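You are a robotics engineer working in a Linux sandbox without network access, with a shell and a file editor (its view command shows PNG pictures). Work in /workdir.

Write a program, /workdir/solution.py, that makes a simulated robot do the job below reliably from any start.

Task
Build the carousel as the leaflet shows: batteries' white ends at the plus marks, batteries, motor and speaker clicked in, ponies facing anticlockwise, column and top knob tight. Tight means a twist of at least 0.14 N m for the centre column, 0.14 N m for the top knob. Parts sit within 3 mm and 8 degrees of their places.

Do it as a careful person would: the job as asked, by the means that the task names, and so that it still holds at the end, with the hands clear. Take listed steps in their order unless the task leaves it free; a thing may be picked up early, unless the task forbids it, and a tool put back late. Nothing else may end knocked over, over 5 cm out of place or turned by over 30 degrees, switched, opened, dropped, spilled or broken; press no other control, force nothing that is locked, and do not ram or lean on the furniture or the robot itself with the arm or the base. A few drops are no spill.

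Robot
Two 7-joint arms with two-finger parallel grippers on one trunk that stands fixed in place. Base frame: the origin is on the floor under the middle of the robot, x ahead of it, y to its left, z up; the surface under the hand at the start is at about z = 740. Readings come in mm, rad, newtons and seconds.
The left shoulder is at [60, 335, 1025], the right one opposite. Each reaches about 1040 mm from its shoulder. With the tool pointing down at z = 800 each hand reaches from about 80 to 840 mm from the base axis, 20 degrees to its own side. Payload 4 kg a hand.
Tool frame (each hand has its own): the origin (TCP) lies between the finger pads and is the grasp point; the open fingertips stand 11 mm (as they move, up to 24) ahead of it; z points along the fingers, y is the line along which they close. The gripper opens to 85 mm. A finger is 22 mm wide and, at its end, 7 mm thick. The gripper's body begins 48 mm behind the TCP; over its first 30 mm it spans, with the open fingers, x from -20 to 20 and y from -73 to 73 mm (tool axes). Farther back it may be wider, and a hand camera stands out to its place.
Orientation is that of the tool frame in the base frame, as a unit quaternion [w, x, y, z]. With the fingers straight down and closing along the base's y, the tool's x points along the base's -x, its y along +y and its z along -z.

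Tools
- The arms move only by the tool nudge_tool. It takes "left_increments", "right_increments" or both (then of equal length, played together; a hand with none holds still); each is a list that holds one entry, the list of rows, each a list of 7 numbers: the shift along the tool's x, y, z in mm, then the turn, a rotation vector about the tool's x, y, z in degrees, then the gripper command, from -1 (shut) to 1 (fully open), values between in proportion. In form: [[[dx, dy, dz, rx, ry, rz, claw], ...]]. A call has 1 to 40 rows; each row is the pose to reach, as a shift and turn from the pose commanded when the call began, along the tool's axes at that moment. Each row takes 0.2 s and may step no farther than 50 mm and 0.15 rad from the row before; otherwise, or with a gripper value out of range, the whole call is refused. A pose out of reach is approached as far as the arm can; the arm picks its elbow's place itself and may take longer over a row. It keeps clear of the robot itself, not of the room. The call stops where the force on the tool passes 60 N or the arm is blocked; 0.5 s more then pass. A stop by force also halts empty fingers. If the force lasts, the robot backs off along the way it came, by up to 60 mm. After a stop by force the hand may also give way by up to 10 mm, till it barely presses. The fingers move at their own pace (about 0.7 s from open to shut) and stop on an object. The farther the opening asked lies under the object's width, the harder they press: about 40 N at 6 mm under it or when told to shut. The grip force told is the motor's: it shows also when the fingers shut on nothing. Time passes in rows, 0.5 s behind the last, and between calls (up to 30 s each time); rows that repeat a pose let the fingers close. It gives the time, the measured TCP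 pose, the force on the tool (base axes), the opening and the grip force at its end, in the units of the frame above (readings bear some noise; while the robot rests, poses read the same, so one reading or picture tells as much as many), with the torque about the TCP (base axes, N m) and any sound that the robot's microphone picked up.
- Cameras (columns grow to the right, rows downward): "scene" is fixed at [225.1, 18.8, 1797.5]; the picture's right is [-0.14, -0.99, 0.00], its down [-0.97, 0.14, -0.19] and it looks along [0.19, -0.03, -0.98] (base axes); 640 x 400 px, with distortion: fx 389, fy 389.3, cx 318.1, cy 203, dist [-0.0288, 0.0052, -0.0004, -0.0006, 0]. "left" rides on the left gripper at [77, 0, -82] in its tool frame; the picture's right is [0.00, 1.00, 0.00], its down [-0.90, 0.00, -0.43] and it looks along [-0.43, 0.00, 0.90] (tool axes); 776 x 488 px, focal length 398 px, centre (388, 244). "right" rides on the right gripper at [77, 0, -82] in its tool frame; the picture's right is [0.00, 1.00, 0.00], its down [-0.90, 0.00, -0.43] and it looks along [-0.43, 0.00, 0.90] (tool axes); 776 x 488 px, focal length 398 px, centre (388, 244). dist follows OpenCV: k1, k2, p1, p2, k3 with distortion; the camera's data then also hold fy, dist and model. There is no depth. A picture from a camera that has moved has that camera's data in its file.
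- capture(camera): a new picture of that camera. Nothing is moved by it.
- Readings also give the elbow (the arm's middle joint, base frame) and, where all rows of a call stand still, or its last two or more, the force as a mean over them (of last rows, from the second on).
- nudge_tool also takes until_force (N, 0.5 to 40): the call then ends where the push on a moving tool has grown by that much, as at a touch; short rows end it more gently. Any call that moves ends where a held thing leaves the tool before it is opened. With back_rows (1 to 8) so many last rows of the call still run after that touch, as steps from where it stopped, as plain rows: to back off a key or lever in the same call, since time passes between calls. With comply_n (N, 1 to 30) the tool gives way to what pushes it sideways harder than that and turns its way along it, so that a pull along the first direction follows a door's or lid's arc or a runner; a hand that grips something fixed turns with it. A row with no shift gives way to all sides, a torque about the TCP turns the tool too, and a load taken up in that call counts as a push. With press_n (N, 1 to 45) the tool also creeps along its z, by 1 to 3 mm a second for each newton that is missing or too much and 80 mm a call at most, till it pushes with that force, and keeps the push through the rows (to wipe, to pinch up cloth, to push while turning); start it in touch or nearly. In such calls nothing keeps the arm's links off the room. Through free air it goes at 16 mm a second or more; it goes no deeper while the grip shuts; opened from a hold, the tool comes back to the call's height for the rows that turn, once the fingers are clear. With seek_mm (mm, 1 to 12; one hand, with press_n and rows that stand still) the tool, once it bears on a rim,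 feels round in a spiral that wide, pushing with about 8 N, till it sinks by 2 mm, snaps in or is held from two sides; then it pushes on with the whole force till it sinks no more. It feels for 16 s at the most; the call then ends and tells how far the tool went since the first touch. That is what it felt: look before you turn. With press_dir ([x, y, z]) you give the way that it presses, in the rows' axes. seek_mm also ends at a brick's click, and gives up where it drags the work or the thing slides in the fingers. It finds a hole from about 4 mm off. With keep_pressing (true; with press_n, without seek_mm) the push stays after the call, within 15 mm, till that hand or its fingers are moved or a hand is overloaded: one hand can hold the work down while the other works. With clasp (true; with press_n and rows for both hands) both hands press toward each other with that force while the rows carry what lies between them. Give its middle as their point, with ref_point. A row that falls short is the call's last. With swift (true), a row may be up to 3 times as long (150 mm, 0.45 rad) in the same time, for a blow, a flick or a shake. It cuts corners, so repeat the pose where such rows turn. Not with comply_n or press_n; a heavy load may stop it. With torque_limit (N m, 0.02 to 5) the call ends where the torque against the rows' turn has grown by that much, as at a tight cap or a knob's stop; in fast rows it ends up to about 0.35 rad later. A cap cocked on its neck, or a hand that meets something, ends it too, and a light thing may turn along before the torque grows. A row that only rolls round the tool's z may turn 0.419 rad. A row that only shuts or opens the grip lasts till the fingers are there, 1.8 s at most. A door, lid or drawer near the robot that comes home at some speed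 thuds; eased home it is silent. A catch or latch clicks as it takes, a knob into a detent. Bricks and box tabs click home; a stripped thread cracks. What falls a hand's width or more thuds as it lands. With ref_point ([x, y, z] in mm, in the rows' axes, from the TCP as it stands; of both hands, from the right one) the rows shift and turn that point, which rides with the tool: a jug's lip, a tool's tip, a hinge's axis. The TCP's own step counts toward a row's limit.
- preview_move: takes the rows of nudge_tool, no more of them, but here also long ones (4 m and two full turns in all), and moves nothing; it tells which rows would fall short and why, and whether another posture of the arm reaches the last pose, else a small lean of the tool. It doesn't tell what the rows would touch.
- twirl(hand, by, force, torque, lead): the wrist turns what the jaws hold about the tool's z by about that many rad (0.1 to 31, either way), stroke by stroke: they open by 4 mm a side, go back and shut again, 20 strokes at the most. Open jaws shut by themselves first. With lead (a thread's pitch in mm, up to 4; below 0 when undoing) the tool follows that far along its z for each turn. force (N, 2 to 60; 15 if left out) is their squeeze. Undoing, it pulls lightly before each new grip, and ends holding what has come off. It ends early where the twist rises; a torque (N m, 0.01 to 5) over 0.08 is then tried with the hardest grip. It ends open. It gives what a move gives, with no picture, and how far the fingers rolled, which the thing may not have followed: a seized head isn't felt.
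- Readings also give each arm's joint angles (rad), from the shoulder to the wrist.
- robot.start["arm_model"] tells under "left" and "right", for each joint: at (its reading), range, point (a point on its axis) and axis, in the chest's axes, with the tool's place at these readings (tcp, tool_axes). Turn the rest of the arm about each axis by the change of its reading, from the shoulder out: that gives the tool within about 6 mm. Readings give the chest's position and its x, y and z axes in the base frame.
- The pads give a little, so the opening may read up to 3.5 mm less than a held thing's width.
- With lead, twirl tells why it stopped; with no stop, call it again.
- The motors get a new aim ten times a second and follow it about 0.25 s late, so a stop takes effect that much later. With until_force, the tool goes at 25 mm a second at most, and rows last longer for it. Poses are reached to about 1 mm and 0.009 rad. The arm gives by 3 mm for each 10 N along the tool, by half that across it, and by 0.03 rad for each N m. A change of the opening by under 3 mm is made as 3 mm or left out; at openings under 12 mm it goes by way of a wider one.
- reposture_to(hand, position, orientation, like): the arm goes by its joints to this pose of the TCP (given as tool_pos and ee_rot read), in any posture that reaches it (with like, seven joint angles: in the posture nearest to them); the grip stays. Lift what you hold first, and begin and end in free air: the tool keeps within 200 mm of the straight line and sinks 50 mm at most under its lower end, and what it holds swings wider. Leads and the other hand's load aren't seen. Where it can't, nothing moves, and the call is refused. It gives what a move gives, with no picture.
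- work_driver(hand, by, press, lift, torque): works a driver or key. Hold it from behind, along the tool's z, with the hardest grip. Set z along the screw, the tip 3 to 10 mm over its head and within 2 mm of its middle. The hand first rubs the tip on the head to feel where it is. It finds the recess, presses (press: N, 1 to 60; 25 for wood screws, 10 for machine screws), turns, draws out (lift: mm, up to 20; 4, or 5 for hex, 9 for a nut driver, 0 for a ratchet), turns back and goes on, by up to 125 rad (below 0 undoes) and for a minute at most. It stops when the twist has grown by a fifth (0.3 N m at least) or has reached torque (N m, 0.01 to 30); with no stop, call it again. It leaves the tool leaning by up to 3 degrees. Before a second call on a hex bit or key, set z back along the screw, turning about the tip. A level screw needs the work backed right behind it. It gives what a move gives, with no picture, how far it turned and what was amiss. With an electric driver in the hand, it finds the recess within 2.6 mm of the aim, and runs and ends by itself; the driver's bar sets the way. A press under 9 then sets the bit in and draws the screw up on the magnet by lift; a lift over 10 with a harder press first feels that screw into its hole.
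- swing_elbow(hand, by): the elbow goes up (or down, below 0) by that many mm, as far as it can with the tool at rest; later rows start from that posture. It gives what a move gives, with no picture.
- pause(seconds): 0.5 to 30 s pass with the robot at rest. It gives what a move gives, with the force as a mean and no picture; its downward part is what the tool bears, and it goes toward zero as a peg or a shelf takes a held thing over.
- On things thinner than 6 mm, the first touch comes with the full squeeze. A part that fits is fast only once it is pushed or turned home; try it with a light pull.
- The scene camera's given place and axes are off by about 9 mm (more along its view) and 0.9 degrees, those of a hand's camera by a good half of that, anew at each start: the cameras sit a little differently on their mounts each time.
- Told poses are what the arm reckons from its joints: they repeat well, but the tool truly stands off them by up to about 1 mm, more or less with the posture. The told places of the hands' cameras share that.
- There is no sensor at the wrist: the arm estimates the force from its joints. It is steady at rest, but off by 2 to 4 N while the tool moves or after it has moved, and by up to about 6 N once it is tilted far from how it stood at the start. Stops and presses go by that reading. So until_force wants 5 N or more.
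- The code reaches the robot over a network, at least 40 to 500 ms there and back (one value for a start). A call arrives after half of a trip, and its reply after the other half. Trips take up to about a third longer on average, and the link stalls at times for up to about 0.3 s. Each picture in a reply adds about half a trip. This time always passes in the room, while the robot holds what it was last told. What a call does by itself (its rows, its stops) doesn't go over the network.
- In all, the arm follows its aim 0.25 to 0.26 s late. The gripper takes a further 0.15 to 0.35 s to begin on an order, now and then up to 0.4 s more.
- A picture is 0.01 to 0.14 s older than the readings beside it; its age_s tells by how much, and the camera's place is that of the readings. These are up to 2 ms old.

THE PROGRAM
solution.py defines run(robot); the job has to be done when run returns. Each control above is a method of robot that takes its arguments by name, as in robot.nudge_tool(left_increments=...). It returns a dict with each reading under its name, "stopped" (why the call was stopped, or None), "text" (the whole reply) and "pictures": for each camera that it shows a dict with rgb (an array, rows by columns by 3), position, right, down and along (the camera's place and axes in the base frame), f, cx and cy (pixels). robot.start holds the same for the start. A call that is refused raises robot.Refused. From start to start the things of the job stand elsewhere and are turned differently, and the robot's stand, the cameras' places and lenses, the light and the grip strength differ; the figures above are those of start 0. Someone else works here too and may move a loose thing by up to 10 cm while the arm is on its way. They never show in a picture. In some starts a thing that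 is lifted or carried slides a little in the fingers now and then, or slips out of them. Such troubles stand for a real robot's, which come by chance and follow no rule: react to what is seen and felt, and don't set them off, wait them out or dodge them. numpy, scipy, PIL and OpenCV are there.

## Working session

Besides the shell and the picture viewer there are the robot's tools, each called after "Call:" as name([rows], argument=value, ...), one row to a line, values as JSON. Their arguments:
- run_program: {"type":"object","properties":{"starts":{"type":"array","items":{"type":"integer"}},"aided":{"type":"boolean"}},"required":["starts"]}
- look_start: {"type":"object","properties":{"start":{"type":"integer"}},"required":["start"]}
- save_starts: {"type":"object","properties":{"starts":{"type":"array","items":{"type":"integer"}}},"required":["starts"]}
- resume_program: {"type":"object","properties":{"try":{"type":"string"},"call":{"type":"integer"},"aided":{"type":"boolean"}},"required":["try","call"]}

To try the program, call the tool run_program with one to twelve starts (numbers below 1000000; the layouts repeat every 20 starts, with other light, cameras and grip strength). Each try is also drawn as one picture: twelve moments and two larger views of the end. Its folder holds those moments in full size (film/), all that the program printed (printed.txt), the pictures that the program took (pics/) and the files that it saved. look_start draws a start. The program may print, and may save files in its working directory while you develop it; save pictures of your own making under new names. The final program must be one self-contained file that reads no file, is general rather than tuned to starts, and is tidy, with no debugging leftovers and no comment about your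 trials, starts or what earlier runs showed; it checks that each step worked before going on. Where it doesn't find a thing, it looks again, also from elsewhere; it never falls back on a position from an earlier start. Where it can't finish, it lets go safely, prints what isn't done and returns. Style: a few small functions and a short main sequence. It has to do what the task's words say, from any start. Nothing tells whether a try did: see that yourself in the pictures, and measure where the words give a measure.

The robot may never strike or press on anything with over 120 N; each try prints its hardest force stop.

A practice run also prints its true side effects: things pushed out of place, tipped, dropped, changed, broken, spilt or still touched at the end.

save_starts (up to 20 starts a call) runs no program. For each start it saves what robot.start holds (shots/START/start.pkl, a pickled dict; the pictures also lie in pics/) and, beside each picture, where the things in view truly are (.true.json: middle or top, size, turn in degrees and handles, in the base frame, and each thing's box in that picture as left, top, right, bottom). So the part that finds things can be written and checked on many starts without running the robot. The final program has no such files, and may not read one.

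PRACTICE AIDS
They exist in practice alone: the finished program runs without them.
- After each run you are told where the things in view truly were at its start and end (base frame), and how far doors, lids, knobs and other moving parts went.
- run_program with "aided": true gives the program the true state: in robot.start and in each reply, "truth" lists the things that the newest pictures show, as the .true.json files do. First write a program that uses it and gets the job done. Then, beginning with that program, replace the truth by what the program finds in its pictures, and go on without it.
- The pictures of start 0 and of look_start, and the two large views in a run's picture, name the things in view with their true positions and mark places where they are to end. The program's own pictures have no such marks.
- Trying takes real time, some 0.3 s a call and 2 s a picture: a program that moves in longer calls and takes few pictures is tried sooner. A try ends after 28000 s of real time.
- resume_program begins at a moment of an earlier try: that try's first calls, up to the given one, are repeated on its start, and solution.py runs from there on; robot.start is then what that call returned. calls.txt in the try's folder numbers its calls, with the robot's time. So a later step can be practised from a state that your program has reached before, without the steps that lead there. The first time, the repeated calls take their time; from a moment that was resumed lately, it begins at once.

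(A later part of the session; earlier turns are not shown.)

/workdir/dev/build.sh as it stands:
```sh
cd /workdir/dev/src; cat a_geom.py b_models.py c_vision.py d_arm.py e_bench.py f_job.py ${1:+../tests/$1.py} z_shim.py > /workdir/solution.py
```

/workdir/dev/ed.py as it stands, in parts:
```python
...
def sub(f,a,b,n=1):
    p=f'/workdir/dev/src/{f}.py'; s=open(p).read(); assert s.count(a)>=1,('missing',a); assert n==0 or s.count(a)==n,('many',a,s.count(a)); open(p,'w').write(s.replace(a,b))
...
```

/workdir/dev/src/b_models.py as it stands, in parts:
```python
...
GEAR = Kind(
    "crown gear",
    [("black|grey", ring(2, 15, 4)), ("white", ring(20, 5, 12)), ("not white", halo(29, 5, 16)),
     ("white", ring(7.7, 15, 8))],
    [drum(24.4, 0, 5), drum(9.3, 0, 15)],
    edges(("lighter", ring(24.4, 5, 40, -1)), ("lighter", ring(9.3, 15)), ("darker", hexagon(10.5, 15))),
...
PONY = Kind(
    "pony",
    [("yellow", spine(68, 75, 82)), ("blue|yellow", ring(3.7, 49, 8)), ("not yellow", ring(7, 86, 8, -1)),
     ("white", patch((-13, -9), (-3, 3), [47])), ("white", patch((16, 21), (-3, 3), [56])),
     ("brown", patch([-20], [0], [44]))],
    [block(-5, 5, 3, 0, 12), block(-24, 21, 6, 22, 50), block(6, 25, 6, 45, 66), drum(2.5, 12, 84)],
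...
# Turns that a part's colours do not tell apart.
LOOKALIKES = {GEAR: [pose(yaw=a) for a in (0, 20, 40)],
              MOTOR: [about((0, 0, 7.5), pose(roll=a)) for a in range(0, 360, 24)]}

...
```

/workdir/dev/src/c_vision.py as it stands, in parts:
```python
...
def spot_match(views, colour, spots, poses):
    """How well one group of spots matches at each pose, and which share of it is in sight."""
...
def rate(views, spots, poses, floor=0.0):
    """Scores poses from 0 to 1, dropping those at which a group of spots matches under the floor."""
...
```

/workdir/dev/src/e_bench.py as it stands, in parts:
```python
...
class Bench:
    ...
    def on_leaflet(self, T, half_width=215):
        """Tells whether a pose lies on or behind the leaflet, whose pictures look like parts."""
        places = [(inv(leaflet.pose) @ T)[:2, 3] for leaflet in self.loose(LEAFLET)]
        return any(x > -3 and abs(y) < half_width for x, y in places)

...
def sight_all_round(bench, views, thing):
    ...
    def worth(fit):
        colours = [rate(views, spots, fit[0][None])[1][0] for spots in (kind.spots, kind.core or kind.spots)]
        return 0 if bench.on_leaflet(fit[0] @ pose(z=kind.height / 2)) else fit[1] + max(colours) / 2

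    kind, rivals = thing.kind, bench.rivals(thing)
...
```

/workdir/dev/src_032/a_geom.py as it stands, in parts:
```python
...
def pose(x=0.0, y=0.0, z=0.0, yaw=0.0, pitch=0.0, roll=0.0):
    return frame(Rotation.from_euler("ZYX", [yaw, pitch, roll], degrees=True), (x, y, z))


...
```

```bash
cd /workdir/dev && cat nt; ./nt 038_start74 100 921 | grep -v stroke | cut -c1-200 | head -230
```

```text
#!/bin/sh
awk -v a=$2 -v b=$3 '$1>=a && $1<=b' /workdir/runs/$1/notes.txt | uniq | grep -v "sight \|confirm\|hold " | sed 's/out of reach, approached as far as the arm can//; s/  */ /g; s/; the commanded.*//' | cut -c1-170; echo
 103 insert speaker (0, 0) [ 0.44 -0.28 1.34] False z 5.34
 104 > heard: snap
 109 plan motor left 1.51 True 20 [430. -44. 770. 0. -0. -64.] [700. 73. 774. 0. 0. 20.]
 115 gripped motor 19.50 27.5
 116 > stopped in row 3 (left hand): the held thing left the tool
 116 PRINT Trouble: the motor slipped out of the fingers.
 127 round motor 0.81 1.12 [430.04 -46.98 739.35] 0.04
 127 plan motor left 1.43 True 20 [431. -43. 770. 0. -0. -57.] [700. 73. 774. 0. 0. 20.]
 137 round motor 0.84 1.19 [429.54 -47.3 739.63] 0.37
 141 gripped motor 20.00 28.5
 146 insert motor (0, 0) [ 0.23 -0.6 2.1 ] False z 6.09
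 150 > heard: snap
 155 plan crown gear right 4.82 True 18.60 [ 605. -397. 772. -1. -4. -1.] [661. 73. 787. 4. -1. 39.]
 163 gripped crown gear 18.50 27.9
 169 insert crown gear (0, 0) [-0.01 0.02 -0.65] False z 14.35
 174 plan turntable left 0.20 True 26 [711. 266. 771. 0. 0. -25.] [662. 75. 801. 0. 0. 7.]
 183 PRINT Trouble: the fingers missed the turntable.
 193 round turntable 0.90 1.36 [779.7 281.47 739.75] 0.08
 193 plan turntable left 3.52 True 26 [778. 281. 772. 1. -4. 18.] [660. 76. 802. -2. -3. -9.]
 203 round turntable 0.94 1.40 [779.87 281.59 739.67] 0.04
 207 gripped turntable 26.00 28.1
 212 insert turntable (0, 0) [-0.34 0.24 -0.52] False z 29.48
 217 plan centre column right 10.00 False 21 [ 708. -336. 826. 0. 0. 0.] [500. 60. 826. -0. 0. 3.]
 225 gripped centre column 21.50 27.6
 241 round centre column 0.76 1.20 [500.19 58.51 741.04] 0.09
 241 plan centre column left 0.00 True 21 [500. 59. 827. 0. 0. 2.] [661. 75. 872. 0. 0. 6.]
 249 round centre column 0.75 1.18 [500.19 58.39 740.93] 0.12
 254 gripped centre column 21.50 27.5
 259 insert centre column (0, 0) [-0.11 -0.1 4.86] False z 50.87
 280 > stopped in row 7 (left hand): the torque grew by the amount asked
 285 > stopped in row 26 (left hand): the torque grew by the amount asked
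 291 plan pony left 6.92 True 5 [ 486. 185. 838. -2. 3. -128.] [708. 47. 867. -1. -4. 6.]
 297 gripped pony 4.80 25.1
 303 insert pony (0, 0) [ 0.21 -0.05 -0.14] False z 33.89
 308 plan pony left 4.50 True 5 [494. 324. 837. -0. 0. 34.] [ 713. 101. 866. 0. -0. -118.]
 315 gripped pony 4.80 25.7
 321 insert pony (0, 0) [-0.32 -0.11 0.3 ] False z 34.31
 326 plan pony left 0.31 True 5 [447. 310. 837. -0. 0. 23.] [667. 130. 866. 0. -0. -75.]
 332 gripped pony 4.80 24.9
 338 insert pony (0, 0) [ 0.67 0.14 -0.66] False z 33.34
 343 plan pony left 0.00 True 5 [513. 261. 837. -0. 0. 25.] [619. 106. 866. 0. 0. -11.]
 349 gripped pony 4.80 24.8
 351 > stopped in row 1 (left hand): the held thing left the tool
 351 PRINT Trouble: the pony slipped out of the fingers.
 361 round pony 0.71 1.00 [511.19 264.84 751.52] 41.55
 361 plan pony left 20.61 False 5 [525. 216. 831. 21. 6. -60.] [476. 94. 834. -19. -6. -43.]
 369 round pony 0.69 0.98 [511.09 264.86 751.48] 41.58
 373 gripped pony 4.80 24.8
 390 round pony 0.75 0.83 [533.42 197.43 744.19] 7.55
 390 plan pony left 6.63 True 5 [532. 185. 837. 7. -7. 16.] [617. 109. 867. -6. -5. -26.]
 398 round pony 0.75 0.80 [529.49 197.89 744.19] 8.30
 402 gripped pony 4.80 25.1
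 408 insert pony (0, 0) [ 0.94 -0.82 -1.92] False z 32.09
 413 plan pony left 0.09 True 5 [530. 195. 837. -0. 0. 29.] [616. 52. 866. -0. 0. 54.]
 429 round pony 0.74 0.76 [659.76 24.32 772.87] 0.20
 429 plan pony left 0.09 True 5 [466. 247. 837. -0. 0. 31.] [616. 52. 866. -0. 0. 54.]
 435 gripped pony 4.80 24.9
 441 insert pony (0, 0) [ 0.6 -0.56 -0.45] False z 33.55
 446 plan pony left 2.33 True 5 [660. 24. 865. 0. -0. -65.] [662. 22. 866. 0. -0. -66.]
 466 round pony 0.65 0.89 [501.11 47.6 750.46] 74.51
 466 plan pony left 29.97 False 5 [517. -31. 796. 19. 4. -40.] [522. 108. 829. 31. -45. 60.]
 474 round pony 0.65 0.81 [501.2 47.24 750.1 ] 74.58
 478 gripped pony 4.80 24.4
 494 round pony 0.47 0.61 [565.18 139.9 748.45] 73.27
 497 plan pony left 1.18 True 5 [540. 120. 832. 0. 0. -34.] [661. 22. 866. 0. -0. -66.]
 506 round pony 0.50 0.53 [679.66 82.81 821.81] 35.67
 506 PRINT Trouble: the pony is not where it was.
 527 missing ['pony']
 554 missing ['pony']
 554 plan pony left 1.18 True 5 [540. 120. 832. 0. 0. -34.] [661. 22. 866. 0. -0. -66.]
 563 round pony 0.53 0.56 [678.9 84.12 822.51] 36.35
 563 PRINT Trouble: the pony is not where it was.
 584 missing ['pony']
 611 missing ['pony']
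 611 found pony 0.23 [607.38 164.14]
 611 plan pony left 1.19 True 5 [607. 164. 837. 0. 0. -42.] [661. 22. 866. 0. -0. -66.]
 629 round pony 0.27 0.31 [604.78 163.37 736.01] 3.26
 629 PRINT Trouble: the pony is not where it was.
 629 plan pony left 1.19 True 5 [607. 164. 837. 0. 0. -42.] [661. 22. 866. 0. -0. -66.]
 637 round pony 0.65 0.80 [564.65 139.11 749.92] 74.92
 637 plan pony left 32.29 False 5 [635. 181. 794. -13. 21. 46.] [442. 88. 830. 27. -42. 65.]
 645 round pony 0.67 0.83 [564.77 139.32 749.96] 74.69
 649 gripped pony 4.80 24.9
 668 round pony 0.53 0.71 [487.69 117.88 749.76] 73.96
 668 plan pony left 30.31 False 5 [555. 165. 795. -16. 24. 54.] [442. 89. 831. 23. -38. 64.]
 676 round pony 0.58 0.78 [487.82 117.89 750.1 ] 74.78
 680 gripped pony 4.80 24.8
 699 round pony 0.50 0.89 [479.97 137.2 746.87] 87.71
 699 plan pony left 106.44 False 0.00 [575. 160. 767. 0. 0. -56.] [508. 141. 767. 0. 0. -52.]
 707 round pony 0.60 1.03 [479.91 137.26 747.4 ] 88.61
 720 round pony 0.58 0.90 [445.09 141.06 745.34] 88.42
 720 plan pony left 108.82 False 0.00 [526. 154. 767. 0. 0. -39.] [466. 119. 767. 0. 0. -32.]
 728 round pony 0.61 0.95 [445.01 141.64 745.17] 87.95
 741 round pony 0.58 0.87 [418.09 158.79 743.95] 87.04
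 741 plan pony right 34.08 False 5 [475. 89. 770. 32. 27. 84.] [441. -20. 831. -1. 45. -39.]
 750 round pony 0.66 1.00 [418. 158.8 744.05] 87.30
 754 gripped pony 4.80 24.6
 771 round pony 0.53 0.85 [423.96 -20.26 739.17] 0.44
 771 plan pony left 1.20 True 5 [424. -20. 831. 0. 0. 44.] [661. 22. 866. 0. -0. -66.]
 780 round pony 0.72 1.02 [423.22 -21.03 738.68] 0.16
 784 gripped pony 4.80 24.7
 789 insert pony (0, 0) [ 0.38 -0.35 -1. ] False z 33.00
 794 plan canopy right 7.53 True 24 [ 652. -195. 796. -1. -14. -17.] [660. 73. 908. 6. -12. -7.]
 805 gripped canopy 24.00 27.8
 810 insert canopy (0, 0) [-0.15 -0.16 -0.2 ] False z 111.82
 815 plan collar right 6.91 True 20 [ 786. -328. 767. -0. -8. -1.] [663. 75. 919. 4. -7. -6.]
 821 gripped collar 20.00 28.1
 826 insert collar (0, 0) [0.08 0.59 0.13] False z 152.14
 831 plan top knob right 10.95 False 22 [ 544. -263. 767. -0. 0. 7.] [480. 80. 767. -0. 0. 0.]
 837 gripped top knob 21.50 27.5
 854 round top knob 0.80 1.27 [480.79 79.96 741.06] 0.88
 854 plan top knob left 0.95 True 22 [481. 80. 768. 0. 0. 1.] [666. 76. 927. 0. 0. -9.]
 862 round top knob 0.84 1.31 [480.62 79.91 740.92] 0.75
 866 gripped top knob 22.00 27.7
 872 insert top knob (0, 0) [-0.98 0.36 5.53] False z 165.53
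 885 > stopped in row 15 (left hand): the torque grew by the amount asked
 910 > stopped in row 21 (left hand): the torque grew by the amount asked
 920 PRINT The carousel is built.
```

View /workdir/runs/038_start74/film.png

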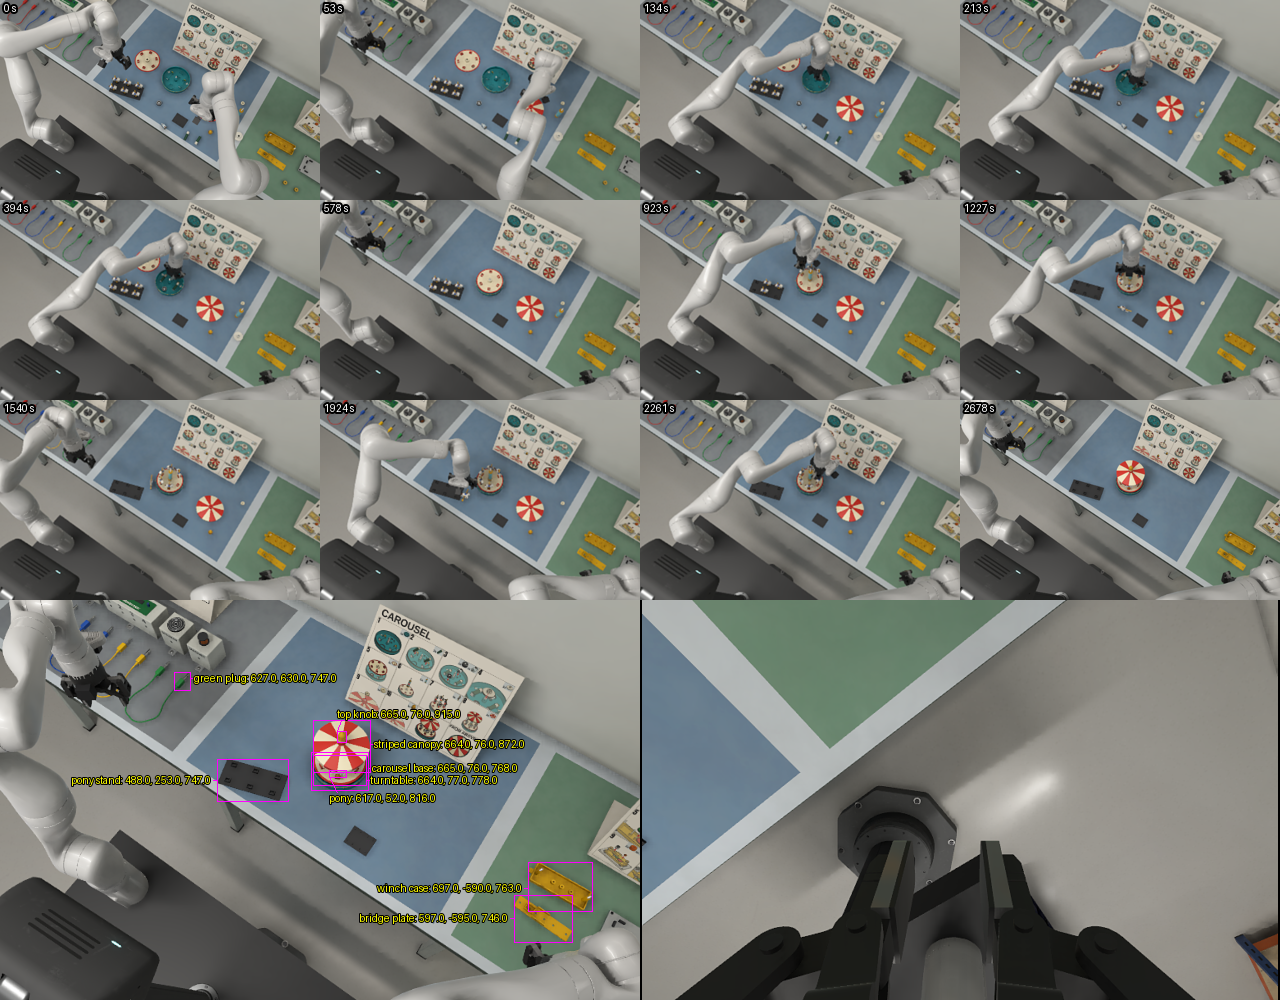

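```bash
cd /workdir/dev && awk '$1>=361 && $1<=790' /workdir/runs/038_start74/notes.txt | uniq | grep "hold\|>\|gripped\|sight pony" | cut -c1-200 | head -120; cat vn.py; cat tc.py; cat lg.py
```

```text
 373 gripped pony 4.80 24.8
 377 hold pony [-1.98 -0.02 -0.67  0.21 -2.14  0.2 ] 0.68
 402 gripped pony 4.80 25.1
 406 hold pony [-0.54 -0.01 -0.02  0.55  1.33 -3.52] 0.76
 431 sight pony 0.67 0.71 [ 0.78 -1.34  0.    0.    0.   -1.87]
 435 gripped pony 4.80 24.9
 439 hold pony [-0.23  0.21  0.85  0.36 -0.24  0.02] 0.87
 478 gripped pony 4.80 24.4
 481 hold pony [-1.02  0.26 -0.67 -0.14 -2.38 -2.66] 0.43
 649 gripped pony 4.80 24.9
 653 hold pony [1.6  0.02 0.   0.   0.44 0.12] 0.30
 680 gripped pony 4.80 24.8
 684 hold pony [ 0.17 -0.1  -0.28 -0.1  -4.36 -3.89] 0.52
 754 gripped pony 4.80 24.6
 758 hold pony [ 1.83 -0.08 -0.01  0.12  0.76 -1.89] 0.65
 784 gripped pony 4.80 24.7
 787 hold pony [-0.44 -0.2  -0.   -0.07 -0.15 -0.73] 0.85
# vn.py run [regex] : crops of the noted fits
from tv import *
import re
KINDS={k.name:k for k in globals().values() if isinstance(k,Kind)}
def notes(run):
    f=open(f'/workdir/runs/{run}/notes.pkl','rb'); N=[]
    while True:
        try: N.append(pickle.load(f))
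        except EOFError: return N
def getview(L,n):
    text,i,mount,mat,width,kind,T=n; p=list(L[i][2]['pictures'].values())[0]; p=dict(p,rgb=rgb(p))
    if 'B' not in L[0][1]: L[0][1]['B']=brackets(L)
    return mkview(types.SimpleNamespace(mount=mount,mat=mat,width=width),p,L[0][1]['B'][L[i][1]['camera']])
if __name__=='__main__':
    ims=[]; size=int(os.environ.get('S',250))
    for run in sys.argv[1].split(','):
        L=rlog(run)
        for n in notes(run):
            if re.search(sys.argv[2] if len(sys.argv)>2 else '',n[0]):
                ims.append(label(crop(getview(L,n),KINDS[n[5]],n[6],os.environ.get('W','edges'),size),n[0][:30]))
    show(ims[:36],1500//size)
# tc.py run:call:name ... : crops round the true (tilted or named) thing in the 4 captures up to that call
from vn import *
ims=[]
for arg in sys.argv[1:]:
    run,c,name=arg.split(':'); L=rlog(run); N=notes(run); c=int(c)
    ns=[n for n in N if n[0].split()[1]=='round' and int(n[0].split()[0])>=c][:4]; V=[getview(L,n) for n in ns]
    ts=[t for n in ns for t in L[n[1]][2]['truth'] if name in t['name'] and 'stand' not in t['name']]
    t=max(ts,key=lambda t:t['tilt']); print(arg,ns[0][0],'| true',t['centre'],t['tilt'])
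    for v in V[::int(os.environ.get('K',2))]:
        ims.append(label(crop(v,KINDS[ns[0][5]],ns[0][6] if norm(apply(ns[0][6],(0,0,KINDS[ns[0][5]].height/2))-t['centre'])<15 else pose(*t['centre']),'edges',int(os.environ.get('S',250))),arg[9:]))
show(ims,6)
import sys
from rl import *
L=rlog(sys.argv[1]); a,b=int(sys.argv[2]),int(sys.argv[3]); names=sys.argv[4].split(',') if len(sys.argv)>4 else []
for i,(n,kw,r) in enumerate(L):
    if i<a or i>b: continue
    if not isinstance(r,dict): print(i,n,r); continue
    tr=[(t['name'][:8],[int(x) for x in t['centre']],round(t['yaw']),t.get('tilt')) for t in r.get('truth',[]) if t['name'] in names]
    if 't' not in r or n=='capture': print(i,n,[p['file'].split('/')[-1] for p in r['pictures'].values()],tr); continue
    s='right' if 'right_increments' in kw else 'left'
    rows=kw.get(s+'_increments',[[]])[0]
    print(i,s[0],len(rows),*[f'{k[:5]}={v}' for k,v in kw.items() if 'incr' not in k],'STOP' if r['stopped'] else '',np.array(r[s+'_tool_pos']),'j7',round(np.degrees(r[s+'_joint angles'][6])),'w',r[s+'_grip_width'],r[s+'_grasp_force'],'F',r[s+'_contact_force'],'M',r[s+'_moment'][2],*tr)
```

```bash
cd /workdir/dev && S=300 python vn.py 038_start74 '^ ?(377|481|653|684|758) hold|^ ?(369|390|429|474|645|676) round' && python lg.py 038_start74 369 384 && python lg.py 038_start74 474 487 && python lg.py 038_start74 645 659 && python lg.py 038_start74 676 690&& python lg.py 038_start74 750 764
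```

```text
369 capture ['414_left.png'] []
370 l 1  [513.5 246.7 890.3] j7 -112 w 12.8 0.1 F [-0.3, -1.0, 0.7] M -0.14
371 l 28  [525.6 215.6 849.7] j7 37 w 12.8 0.0 F [-1.6, -0.6, -0.6] M -0.18
372 l 6 until=10  [525.6 215.2 829.5] j7 36 w 12.8 0.0 F [-1.4, -0.6, -0.4] M -0.11
373 l 1  [525.4 215.3 828.9] j7 36 w 4.8 24.8 F [-1.8, -0.7, -0.2] M -0.12
374 l 3  [525.1 215.6 851.1] j7 37 w 4.8 24.5 F [-1.1, 0.2, -2.7] M -0.32
375 l 4  [525.7 214.8 907.2] j7 40 w 4.8 25.2 F [-1.0, -0.8, -1.8] M -0.25
376 l 14  [476.1  94.7 852.9] j7 51 w 4.8 24.7 F [-0.5, 1.2, -0.3] M -0.2
377 capture ['422_left.png'] []
378 l 3  [476.1  92.  841.4] j7 53 w 4.8 25.3 F [-0.9, 0.3, 1.0] M 0.03
379 l 6 until=6 STOP [477.   91.9 830.8] j7 53 w 4.8 24.5 F [-0.6, 0.9, 0.4] M 0.0
380 l 1  [476.6  92.9 830.9] j7 53 w 12.8 0.2 F [-0.3, 0.7, -0.3] M -0.06
381 l 3  [476.   92.4 854.5] j7 53 w 12.8 0.1 F [-0.4, 0.4, -0.4] M -0.11
382 l 1  [476.4  92.4 866.3] j7 52 w 12.8 0.0 F [-0.7, 0.7, -0.9] M -0.06
383 l 15  [470.4  77.5 889.3] j7 108 w 80.0 0.0 F [-0.4, 0.4, -0.5] M -0.18
384 capture ['430_left.png'] []
474 capture ['524_left.png'] []
475 l 1  [507.5  17.3 890. ] j7 -124 w 19.2 0.0 F [0.5, -0.8, -0.5] M -0.12
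476 l 26  [512.9 -31.5 821.5] j7 25 w 19.2 0.1 F [-1.4, -0.9, -0.9] M -0.12
477 l 7 until=10  [514.6 -32.5 792.6] j7 23 w 19.2 0.0 F [0.0, -0.4, -0.5] M -0.06
478 l 1  [514.5 -32.5 792.4] j7 23 w 4.8 24.4 F [0.0, -0.4, -0.5] M -0.05
479 l 3  [514.7 -32.4 814.8] j7 24 w 4.8 24.8 F [-0.5, -0.5, -2.0] M -0.22
480 l 20  [521.9 107.7 848.5] j7 -130 w 4.8 25.8 F [1.7, -0.5, -1.2] M -0.04
481 capture ['531_left.png'] []
482 l 3  [522.7 108.1 837.4] j7 -130 w 4.8 25.9 F [1.1, 1.0, -1.7] M 0.01
483 l 6 until=6 STOP [523.  108.1 828. ] j7 -131 w 4.8 25.9 F [2.1, -0.5, -0.1] M 0.21
484 l 1  [521.9 107.7 827.7] j7 -131 w 12.8 0.0 F [2.7, -0.1, -0.8] M 0.25
485 l 3  [522.8 108.4 851.9] j7 -129 w 12.8 0.2 F [1.7, -0.4, -2.5] M 0.03
486 l 1  [521.8 107.6 868.3] j7 -127 w 12.8 0.0 F [2.0, 0.3, -2.2] M -0.03
487 l 29  [530.9 117.1 889.7] j7 110 w 80.8 0.1 F [-1.5, -0.6, -0.1] M 0.02
645 capture ['700_left.png'] []
646 l 1  [594.4 167.7 889.9] j7 -118 w 19.2 0.1 F [-0.9, 0.1, -0.7] M -0.19
647 l 15  [634.9 180.6 820.3] j7 -34 w 19.2 0.1 F [-1.3, 0.8, 0.1] M -0.05
648 l 7 until=10  [634.8 181.2 792. ] j7 -34 w 19.2 0.0 F [-1.8, -0.9, 0.8] M -0.02
649 l 1  [634.8 181.3 792.2] j7 -33 w 4.8 24.9 F [-2.4, -0.6, -0.1] M -0.03
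650 l 3  [635.4 181.7 814.3] j7 -34 w 4.8 24.7 F [-3.3, -0.3, -1.2] M -0.17
651 l 4  [635.2 180.6 874.2] j7 -36 w 4.8 24.9 F [-2.9, 0.0, -0.7] M -0.04
652 l 18  [441.5  88.5 849.4] j7 -128 w 4.8 24.9 F [0.1, 0.1, -1.5] M -0.03
653 capture ['708_left.png'] []
654 l 3  [442.2  89.1 838.8] j7 -129 w 4.8 24.9 F [0.9, -0.4, -1.1] M 0.2
655 l 6 until=6 STOP [441.6  88.8 829.6] j7 -129 w 4.8 24.9 F [1.4, -0.3, 0.4] M 0.09
656 l 1  [441.6  88.6 829.6] j7 -129 w 12.8 0.0 F [1.3, -0.5, 0.0] M 0.07
657 l 3  [442.2  88.8 853.7] j7 -126 w 12.8 0.1 F [1.2, -1.2, -2.9] M -0.07
658 l 1  [442.   89.1 863.5] j7 -125 w 12.8 0.1 F [1.2, -0.4, -2.2] M -0.01
659 l 17  [ 368.   559.4 1029.1] j7 16 w 12.8 0.0 F [-0.9, -0.1, -0.8] M -0.05
676 capture ['732_left.png'] []
677 l 1  [517.2 150.3 890.1] j7 -109 w 12.5 0.0 F [-2.4, 0.1, -0.6] M -0.14
678 l 14  [555.4 165.4 820.6] j7 -30 w 12.5 0.1 F [-2.0, -0.1, -0.2] M 0.07
679 l 7 until=10  [555.7 165.7 791.9] j7 -29 w 12.5 0.1 F [-1.6, -0.4, 0.3] M -0.04
680 l 1  [555.8 165.7 792. ] j7 -29 w 4.8 24.8 F [-1.5, -0.3, 0.2] M -0.02
681 l 3  [555.6 165.7 814.9] j7 -30 w 4.8 25.0 F [-2.1, 0.0, 0.0] M -0.07
682 l 4  [555.3 165.6 863. ] j7 -32 w 4.8 25.2 F [-2.5, -0.7, -0.2] M -0.14
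683 l 15  [442.4  88.8 852.1] j7 -111 w 4.8 25.1 F [1.2, -1.1, -1.3] M 0.06
684 capture ['740_left.png'] []
685 l 3  [441.7  88.5 837.6] j7 -120 w 4.8 24.8 F [-0.1, 0.2, -0.9] M -0.07
686 l 6 until=6 STOP [442.   88.6 829.7] j7 -121 w 4.8 24.8 F [0.3, 0.4, 0.6] M -0.08
687 l 1  [441.9  88.7 829.6] j7 -121 w 12.8 0.1 F [0.3, 0.7, -0.6] M -0.07
688 l 3  [442.1  88.8 854.1] j7 -118 w 12.8 0.0 F [1.2, 0.1, -1.6] M -0.16
689 l 1  [441.7  89.4 863.9] j7 -118 w 12.8 0.0 F [0.9, -0.5, -1.0] M -0.12
690 l 17  [ 369.7  559.6 1029.1] j7 17 w 12.8 0.0 F [-0.9, 0.4, -1.0] M -0.01
750 capture ['808_right.png'] []
751 r 1  [435.2 125.2 890.4] j7 118 w 12.8 0.0 F [0.2, 0.9, 0.7] M -0.07
752 r 12  [476.5  90.7 789.5] j7 105 w 12.8 0.1 F [-1.6, 4.9, 0.8] M -0.01
753 r 6 until=10  [477.2  90.5 766.1] j7 106 w 12.8 0.0 F [-1.5, 2.6, 2.2] M -0.09
754 r 1  [477.3  90.5 766.4] j7 106 w 4.8 24.6 F [-1.5, 2.7, 2.2] M -0.09
755 r 3  [476.6  90.3 788.1] j7 105 w 4.8 25.4 F [-2.9, 1.7, -2.3] M -0.39
756 r 1  [477.   90.3 799.9] j7 104 w 4.8 24.6 F [-2.4, 2.0, -0.9] M -0.48
757 r 23  [441.4 -20.  852.2] j7 -26 w 4.8 25.1 F [-0.9, 1.5, -2.7] M -0.17
758 capture ['817_right.png'] []
759 r 3  [439.2 -19.4 840.2] j7 -28 w 4.8 24.5 F [-1.2, 1.6, -0.5] M 0.14
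760 r 6 until=6 STOP [439.7 -18.8 831.2] j7 -28 w 4.8 25.0 F [-1.6, 1.0, -0.7] M -0.02
761 r 1  [440.2 -19.4 831.1] j7 -28 w 12.8 0.0 F [-1.6, 1.6, -1.5] M 0.07
762 r 3  [440.1 -19.6 855.6] j7 -28 w 12.8 0.0 F [-0.1, 2.9, -2.2] M 0.06
763 r 1  [439.8 -19.9 867.6] j7 -29 w 12.8 0.1 F [-0.5, 3.1, -0.3] M 0.12
764 r 17  [419.4 -29.5 890.7] j7 -115 w 80.0 0.1 F [0.0, 1.0, 0.0] M -0.12
```

View /tmp/a.png

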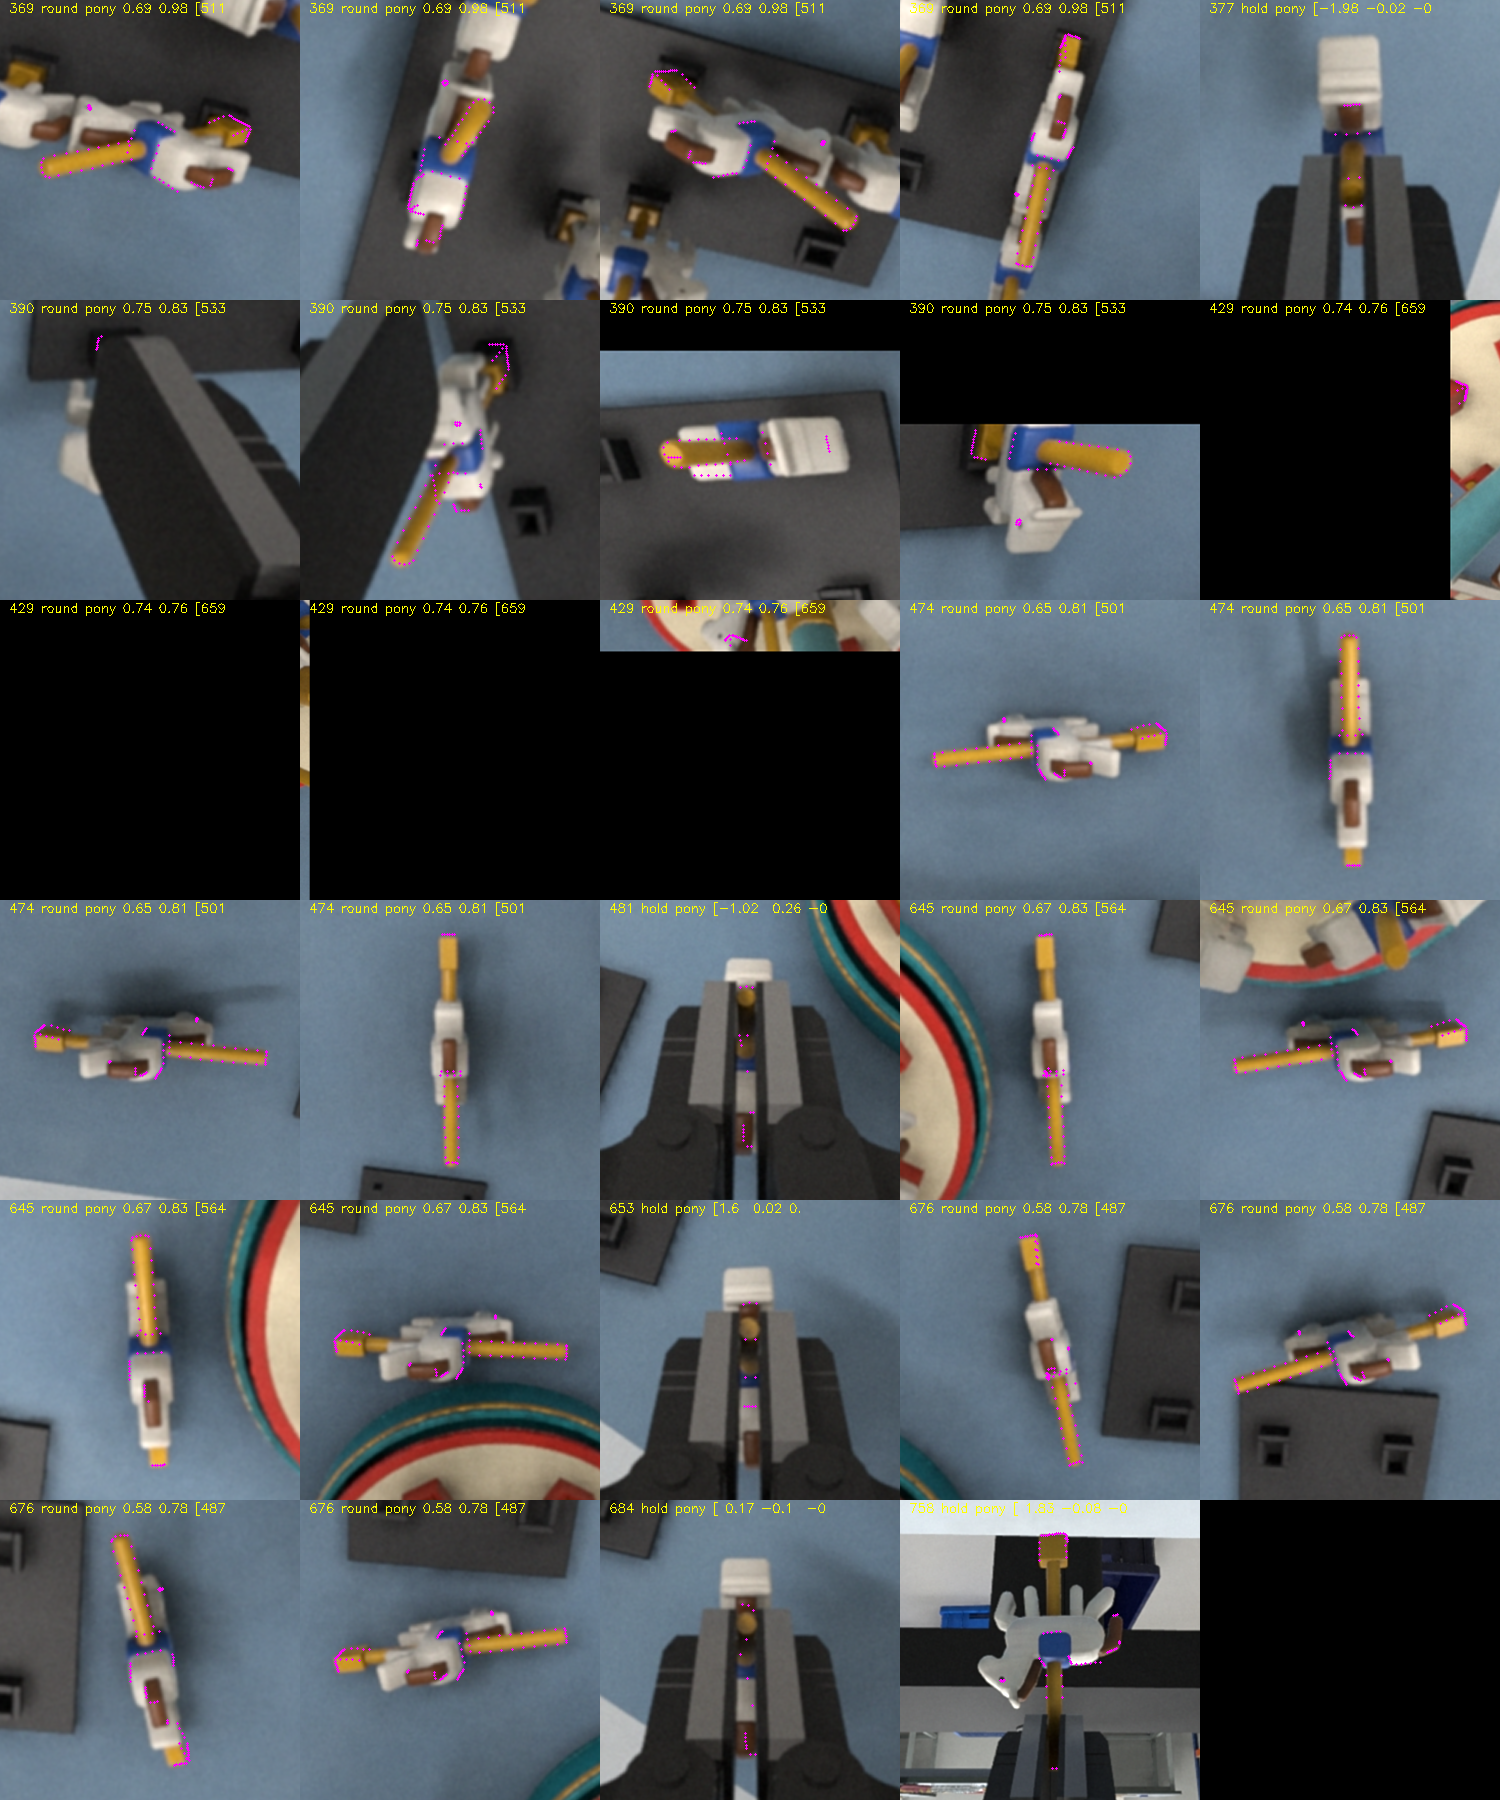

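```bash
cd /workdir/dev && awk '$1>=398 && $1<=413' /workdir/runs/038_start74/notes.txt | uniq | cut -c1-200; python lg.py 038_start74 406 413 pony | grep capture; python lg.py 038_start74 790 800 pony,turntable | grep capture; cat t_round.py; cat tv.py; cat rl.py
```

```text
 398 round pony 0.75 0.80 [529.49 197.89 744.19] 8.30
 402 gripped pony 4.80 25.1
 406 hold pony [-0.54 -0.01 -0.02  0.55  1.33 -3.52] 0.76
 406 sight turntable 0.68 0.84 [ 0.12 -0.31  0.    0.    0.   -0.01]
 408 insert pony (0, 0) [ 0.94 -0.82 -1.92] False z 32.09
 413 sight turntable 0.59 0.84 [-0.04 -0.17  0.    0.    0.    0.13]
 413 confirm [ 0.3   0.24  0.    0.    0.   -0.25] 0.71
 413 plan pony left 0.09 True 5 [530. 195. 837.  -0.   0.  29.] [616.  52. 866.  -0.   0.  54.]
406 capture ['453_left.png'] [('pony', [666, 130, 816], 178, 0), ('pony', [464, 245, 787], -73, 0), ('pony', [709, 48, 816], 57, 0), ('pony', [712, 101, 816], 118, 0), ('pony', [503, 13, 761], -70, 77), ('pony', [619, 105, 844], -118, 2)]
413 capture ['460_left.png'] [('pony', [666, 130, 816], 178, 0), ('pony', [464, 245, 787], -73, 0), ('pony', [709, 48, 816], 57, 0), ('pony', [712, 101, 816], 118, 0), ('pony', [503, 13, 761], -70, 77), ('pony', [618, 106, 816], -123, 0)]
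794 capture ['854_left.png'] [('turntabl', [664, 76, 778], -153, 0), ('pony', [666, 130, 816], 178, 0), ('pony', [616, 52, 816], -62, 0), ('pony', [709, 48, 816], 57, 0), ('pony', [712, 101, 816], 118, 0), ('pony', [662, 22, 816], -3, 0), ('pony', [618, 106, 816], -123, 0)]
798 capture ['858_right.png'] [('turntabl', [664, 76, 778], -153, 0), ('pony', [666, 130, 816], 178, 0), ('pony', [616, 52, 816], -62, 0), ('pony', [709, 48, 816], 57, 0), ('pony', [712, 101, 816], 118, 0), ('pony', [662, 22, 816], -3, 0), ('pony', [618, 106, 816], -123, 0)]
# t_round.py run:call,call.. : the all-round measurement on logged views, with the true rivals
from vn import *
os.makedirs('/tmp/fake',exist_ok=True); os.chdir('/tmp/fake'); _crop=crop
exec(open('/workdir/solution.py').read()); print=_print; KINDS={k.name:k for k in PARTS+FIXTURES}
Bench.free_seats=lambda s,t:[]
ims=[]
for arg in sys.argv[1:]:
  run,calls=arg.split(':'); L=rlog(run); N=notes(run)
  if not calls[0].isdigit(): calls=','.join(sorted({n[0].split()[0] for n in N if 'round '+calls in n[0]},key=int)[:1])
  for c in map(int,filter(None,calls.split(','))):
    ns=[n for n in N if n[0].split()[:2]==[str(c),'round']]; V=[getview(L,n) for n in ns]; kind=KINDS[ns[0][5]]
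    for v in V: v.n=0
    tr={tuple(t['centre']):t for n in ns for t in L[n[1]][2]['truth'] if NAMES.get(t['name'],[0])[0]==kind.name}.values()
    ctr=np.mean([apply(v.tool,(0,0,150)) for v in V],0); me=min([t for t in tr if t['tilt']>4 or kind.count==1] or [None],key=lambda t:t and norm(t['centre'][:2]-ctr[:2]))
    b=Bench(types.SimpleNamespace(start=L[0][2])); thing=Thing(kind,pose(*ctr[:2],TABLE))
    b.things=[thing]+[Thing(kind,tpose(t)[1]) for t in tr if t is not me and t['tilt']<15]
    t0=time.time(); _N[0]=c; ch=sight_all_round(b,V,thing); print(run,open('notes.txt').read().split('\n')[-2],'%.0fs'%(time.time()-t0),ch<np.inf,apply(thing.pose,(0,0,kind.height/2)).round(),me and (me['centre'],me['tilt']))
    if ch<np.inf: ims+=[label(crop(v,kind,thing.pose,'edges',185),str(c)) for v in V]
if ims: show(ims,8)
from rl import *
import json, time, sys, types
for f in ('a_geom','b_models','c_vision'): exec(open(f'/workdir/dev/src/{f}.py').read())
NAMES={'carousel base':('base',90),'crown gear':('crown gear',0),'turntable':('turntable',0),'pony':('pony',0),'striped canopy':('canopy',0),'collar':('collar',0),'battery':('battery',90),'carousel motor':('motor',-90),'speaker':('speaker',0),'centre column':('centre column',0),'top knob':('top knob',0)}
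def tpose(t):
    n,o=NAMES[t['name']]; T=pose(t['centre'][0],t['centre'][1],t['foot_top_z'][0],t['yaw']+o)
    return n,(T@pose(-6.45) if n=='motor' else T)
def told_of(p): return frame(Rotation.from_matrix(np.array([p['right'],p['down'],p['along']]).T),p['position'])
def brackets(L):
    B={'left':[],'right':[]}
    for n,kw,r in L:
        if not isinstance(r,dict): continue
        if 'left_tool_pos' in r: last=r
        for s,p in r['pictures'].items():
            if s in B: B[s].append(to_step(inv(frame(Rotation.from_quat(np.roll(last[s+'_ee_rot'],-1)),last[s+'_tool_pos']))@told_of(p)))
    return {s:from_step(np.mean(b,0)) for s,b in B.items()}
def mkview(arm,p,B):
    arm.brackets=[]; arm.tool=told_of(p)@inv(B); return View(arm,p)
def views_of(run):
    L=rlog(run); arms={s:types.SimpleNamespace(side=s,mount=np.eye(4),width=85,mat=None) for s in ('left','right')}; V=[]; truth=[]; B=brackets(L)
    for i,(n,kw,r) in enumerate(L):
        if not isinstance(r,dict): continue
        for s in arms:
            if s+'_grip_width' in r: arms[s].width=r[s+'_grip_width']
        for t in r.get('truth',[]) if i<40 else []:
            if t['name'] in NAMES:
                k,T=tpose(t)
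                if not any(k==k2 and apart(T,T2)<3 for k2,T2 in truth): truth.append((k,T))
        if n=='capture' and kw['camera']!='scene':
            p=r['pictures'][kw['camera']]; p['rgb']=rgb(p); v=mkview(arms[kw['camera']],p,B[kw['camera']]); v.i=i; V.append(v)
    for s,a in arms.items(): a.mat=mat_colour([v for v in V if v.arm is a][:6])
    return V,truth,arms
def crop(v,kind,T,what='spots',size=220,E=None):
    P=v.project(apply(T,np.vstack(kind.solids))); c=(P.min(0)+P.max(0))/2; half=(P.max(0)-P.min(0)).max()*0.62+4; sc=size/2/half
    im=cv2.warpAffine(v.rgb,np.array([[sc,0,-(c[0]-half)*sc],[0,sc,-(c[1]-half)*sc]]),(size,size),flags=cv2.INTER_CUBIC); im=np.clip(im*1.2,0,255).astype(np.uint8)
    groups=kind.spots if what=='spots' else [('e',kind.edges)] if what=='edges' else []
    for col,S in groups:
        S=moved(S,T)
        if what=='spots': Q=v.project(S[:,:3])[v.faces(T[:3,3],S[:,6:9])]
        else: Q=outline(v,S)[0]; Q=Q[v.faces(S[:,:3],S[:,6:9])&(v.clear[v.cells(Q)]>0)]
        for q in Q: cv2.circle(im,tuple(int(round(u)) for u in (q-c+half)*sc),1,(0,255,0) if col.startswith('not') else (255,0,255),-1)
    return im
def label(im,t): cv2.putText(im,t,(2,12),0,0.42,(255,255,0),1); return im
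import pickle, glob, numpy as np, cv2, os
np.set_printoptions(precision=2,suppress=True,linewidth=200)
def rlog(run, pics=False):
    L=[]; f=open(f'/workdir/runs/{run}/log.pkl','rb')
    while True:
        try: L.append(pickle.load(f))
        except EOFError: break
    files=sorted(glob.glob(f'/workdir/runs/{run}/pics/*.png'),key=lambda f:int(f.split('/')[-1].split('_')[0]))
    rest=[x for x in files if '/000_' not in x]
    for i,(n,kw,r) in enumerate(L):
        if not isinstance(r,dict): continue
        for c,p in r['pictures'].items():
            p['file']=f'/workdir/runs/{run}/pics/000_{c}.png' if i==0 else (rest.pop(0) if rest else None)
            if pics: p['rgb']=rgb(p)
    return L
def rgb(p): return cv2.imread(p['file'])[:,:,::-1].copy()
def extra(r): return [l for l in r['text'].split('\n') if not l.startswith(('t:','left_','right_','chest')) and 'allow a turn' not in l] if isinstance(r,dict) else r
def show(ims,cols,out='/tmp/a.png'):
    h,w=max(i.shape[0] for i in ims),max(i.shape[1] for i in ims)
    W=np.zeros((h*((len(ims)+cols-1)//cols),w*cols,3),np.uint8)
    for k,i in enumerate(ims): W[h*(k//cols):h*(k//cols)+i.shape[0],w*(k%cols):w*(k%cols)+i.shape[1]]=i
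    cv2.imwrite(out,W[:,:,::-1])
```

```bash
cd /workdir/dev && cp -r src src_038 && cat > /tmp/e1.py <<'EOF'
from ed import *
sub('e_bench.py','''        colours = [rate(views, spots, fit[0][None])[1][0] for spots in (kind.spots, kind.core or kind.spots)]
        return 0 if bench.on_leaflet(fit[0] @ pose(z=kind.height / 2)) else fit[1] + max(colours) / 2
''','''        T, share = fit
        colour = max(rate(views, spots, T[None])[1][0] for spots in (kind.spots, kind.core or kind.spots))
        in_sight = spot_match(views, "mat", kind.edges, T[None])[1][0]
        return 0 if bench.on_leaflet(T @ pose(z=kind.height / 2)) else share * min(1, 2.5 * in_sight) + colour / 2
''')
sub('b_models.py','''LOOKALIKES = {GEAR: [pose(yaw=a) for a in (0, 20, 40)],
''','''LOOKALIKES = {GEAR: [pose(yaw=a) for a in (0, 20, 40)], PONY: [pose(yaw=a) for a in range(0, 360, 90)],
''')
EOF
cat ed.py; PYTHONPATH=. python /tmp/e1.py && sh build.sh && time python t_round.py 038_start74:361,390,429,466,494,506,563,637,668,699
```

```text
import re
def sub(f,a,b,n=1):
    p=f'/workdir/dev/src/{f}.py'; s=open(p).read(); assert s.count(a)>=1,('missing',a); assert n==0 or s.count(a)==n,('many',a,s.count(a)); open(p,'w').write(s.replace(a,b))
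def between(f,a,b,new):
    p=f'/workdir/dev/src/{f}.py'; s=open(p).read(); i=s.index(a); j=s.index(b,i+1) if b else len(s); open(p,'w').write(s[:i]+new+s[j:])Traceback (most recent call last):
  File "/tmp/e1.py", line 2, in <module>
    sub('e_bench.py','''        colours = [rate(views, spots, fit[0][None])[1][0] for spots in (kind.spots, kind.core or kind.spots)]
    ~~~^^^^^^^^^^^^^^^^^^^^^^^^^^^^^^^^^^^^^^^^^^^^^^^^^^^^^^^^^^^^^^^^^^^^^^^^^^^^^^^^^^^^^^^^^^^^^^^^^^^^^^^^^^^^^^^^^^^^^^^^^^^^^^
            return 0 if bench.on_leaflet(fit[0] @ pose(z=kind.height / 2)) else fit[1] + max(colours) / 2
            ^^^^^^^^^^^^^^^^^^^^^^^^^^^^^^^^^^^^^^^^^^^^^^^^^^^^^^^^^^^^^^^^^^^^^^^^^^^^^^^^^^^^^^^^^^^^^
    ...<3 lines>...
            return 0 if bench.on_leaflet(T @ pose(z=kind.height / 2)) else share * min(1, 2.5 * in_sight) + colour / 2
            ^^^^^^^^^^^^^^^^^^^^^^^^^^^^^^^^^^^^^^^^^^^^^^^^^^^^^^^^^^^^^^^^^^^^^^^^^^^^^^^^^^^^^^^^^^^^^^^^^^^^^^^^^^
    ''')
    ^^^^
  File "/workdir/dev/ed.py", line 3, in sub
    p=f'/workdir/dev/src/{f}.py'; s=open(p).read(); assert s.count(a)>=1,('missing',a); assert n==0 or s.count(a)==n,('many',a,s.count(a)); open(p,'w').write(s.replace(a,b))
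                                    ~~~~^^^
FileNotFoundError: [Errno 2] No such file or directory: '/workdir/dev/src/e_bench.py.py'
```

```bash
cd /workdir/dev && sed -i "s/\.py'/'/" /tmp/e1.py && PYTHONPATH=. python /tmp/e1.py && sh build.sh && time python t_round.py 038_start74:361,390,429,466,494,506,563,637,668,699
```

```text
038_start74  361 round pony 0.70 1.03 [511.14 264.81 751.5 ] 41.61 18s True [519. 238. 783.] ([519.0, 238.0, 784.0], 42)
038_start74  390 round pony 0.57 0.74 [490.41  50.7  748.56] 73.02 18s True [504.  13. 761.] ([503.0, 13.0, 761.0], 77)
038_start74  429 round pony 0.14 0.12 [673.29  67.39 700.61] 1.79 18s False [530. 195. 782.] ([503.0, 13.0, 761.0], 77)
038_start74  466 round pony 0.65 0.89 [501.11  47.61 750.47] 74.54 15s True [509.   8. 762.] ([508.0, 7.0, 761.0], 77)
038_start74  494 round pony 0.47 0.61 [565.16 139.89 748.48] 73.40 17s False [541. 120. 782.] ([600.0, 160.0, 761.0], 77)
038_start74  506 round pony 0.26 0.27 [615.81 165.21 746.34] 10.55 16s False [540. 120. 782.] ([600.0, 160.0, 761.0], 77)
038_start74  563 round pony 0.51 0.64 [564.67 139.5  750.07] 73.40 15s False [540. 120. 782.] ([600.0, 160.0, 761.0], 77)
038_start74  637 round pony 0.65 0.80 [564.58 139.21 749.89] 74.92 15s True [600. 160. 761.] ([600.0, 160.0, 761.0], 77)
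038_start74  668 round pony 0.53 0.71 [487.73 117.88 749.74] 73.92 17s True [521. 141. 761.] ([521.0, 142.0, 761.0], 77)
038_start74  699 round pony 0.50 0.89 [479.97 137.21 746.88] 87.71 17s True [521. 145. 749.] ([521.0, 145.0, 748.0], 91)
real	2m48.657s
user	3m0.076s
sys	0m0.247s
```

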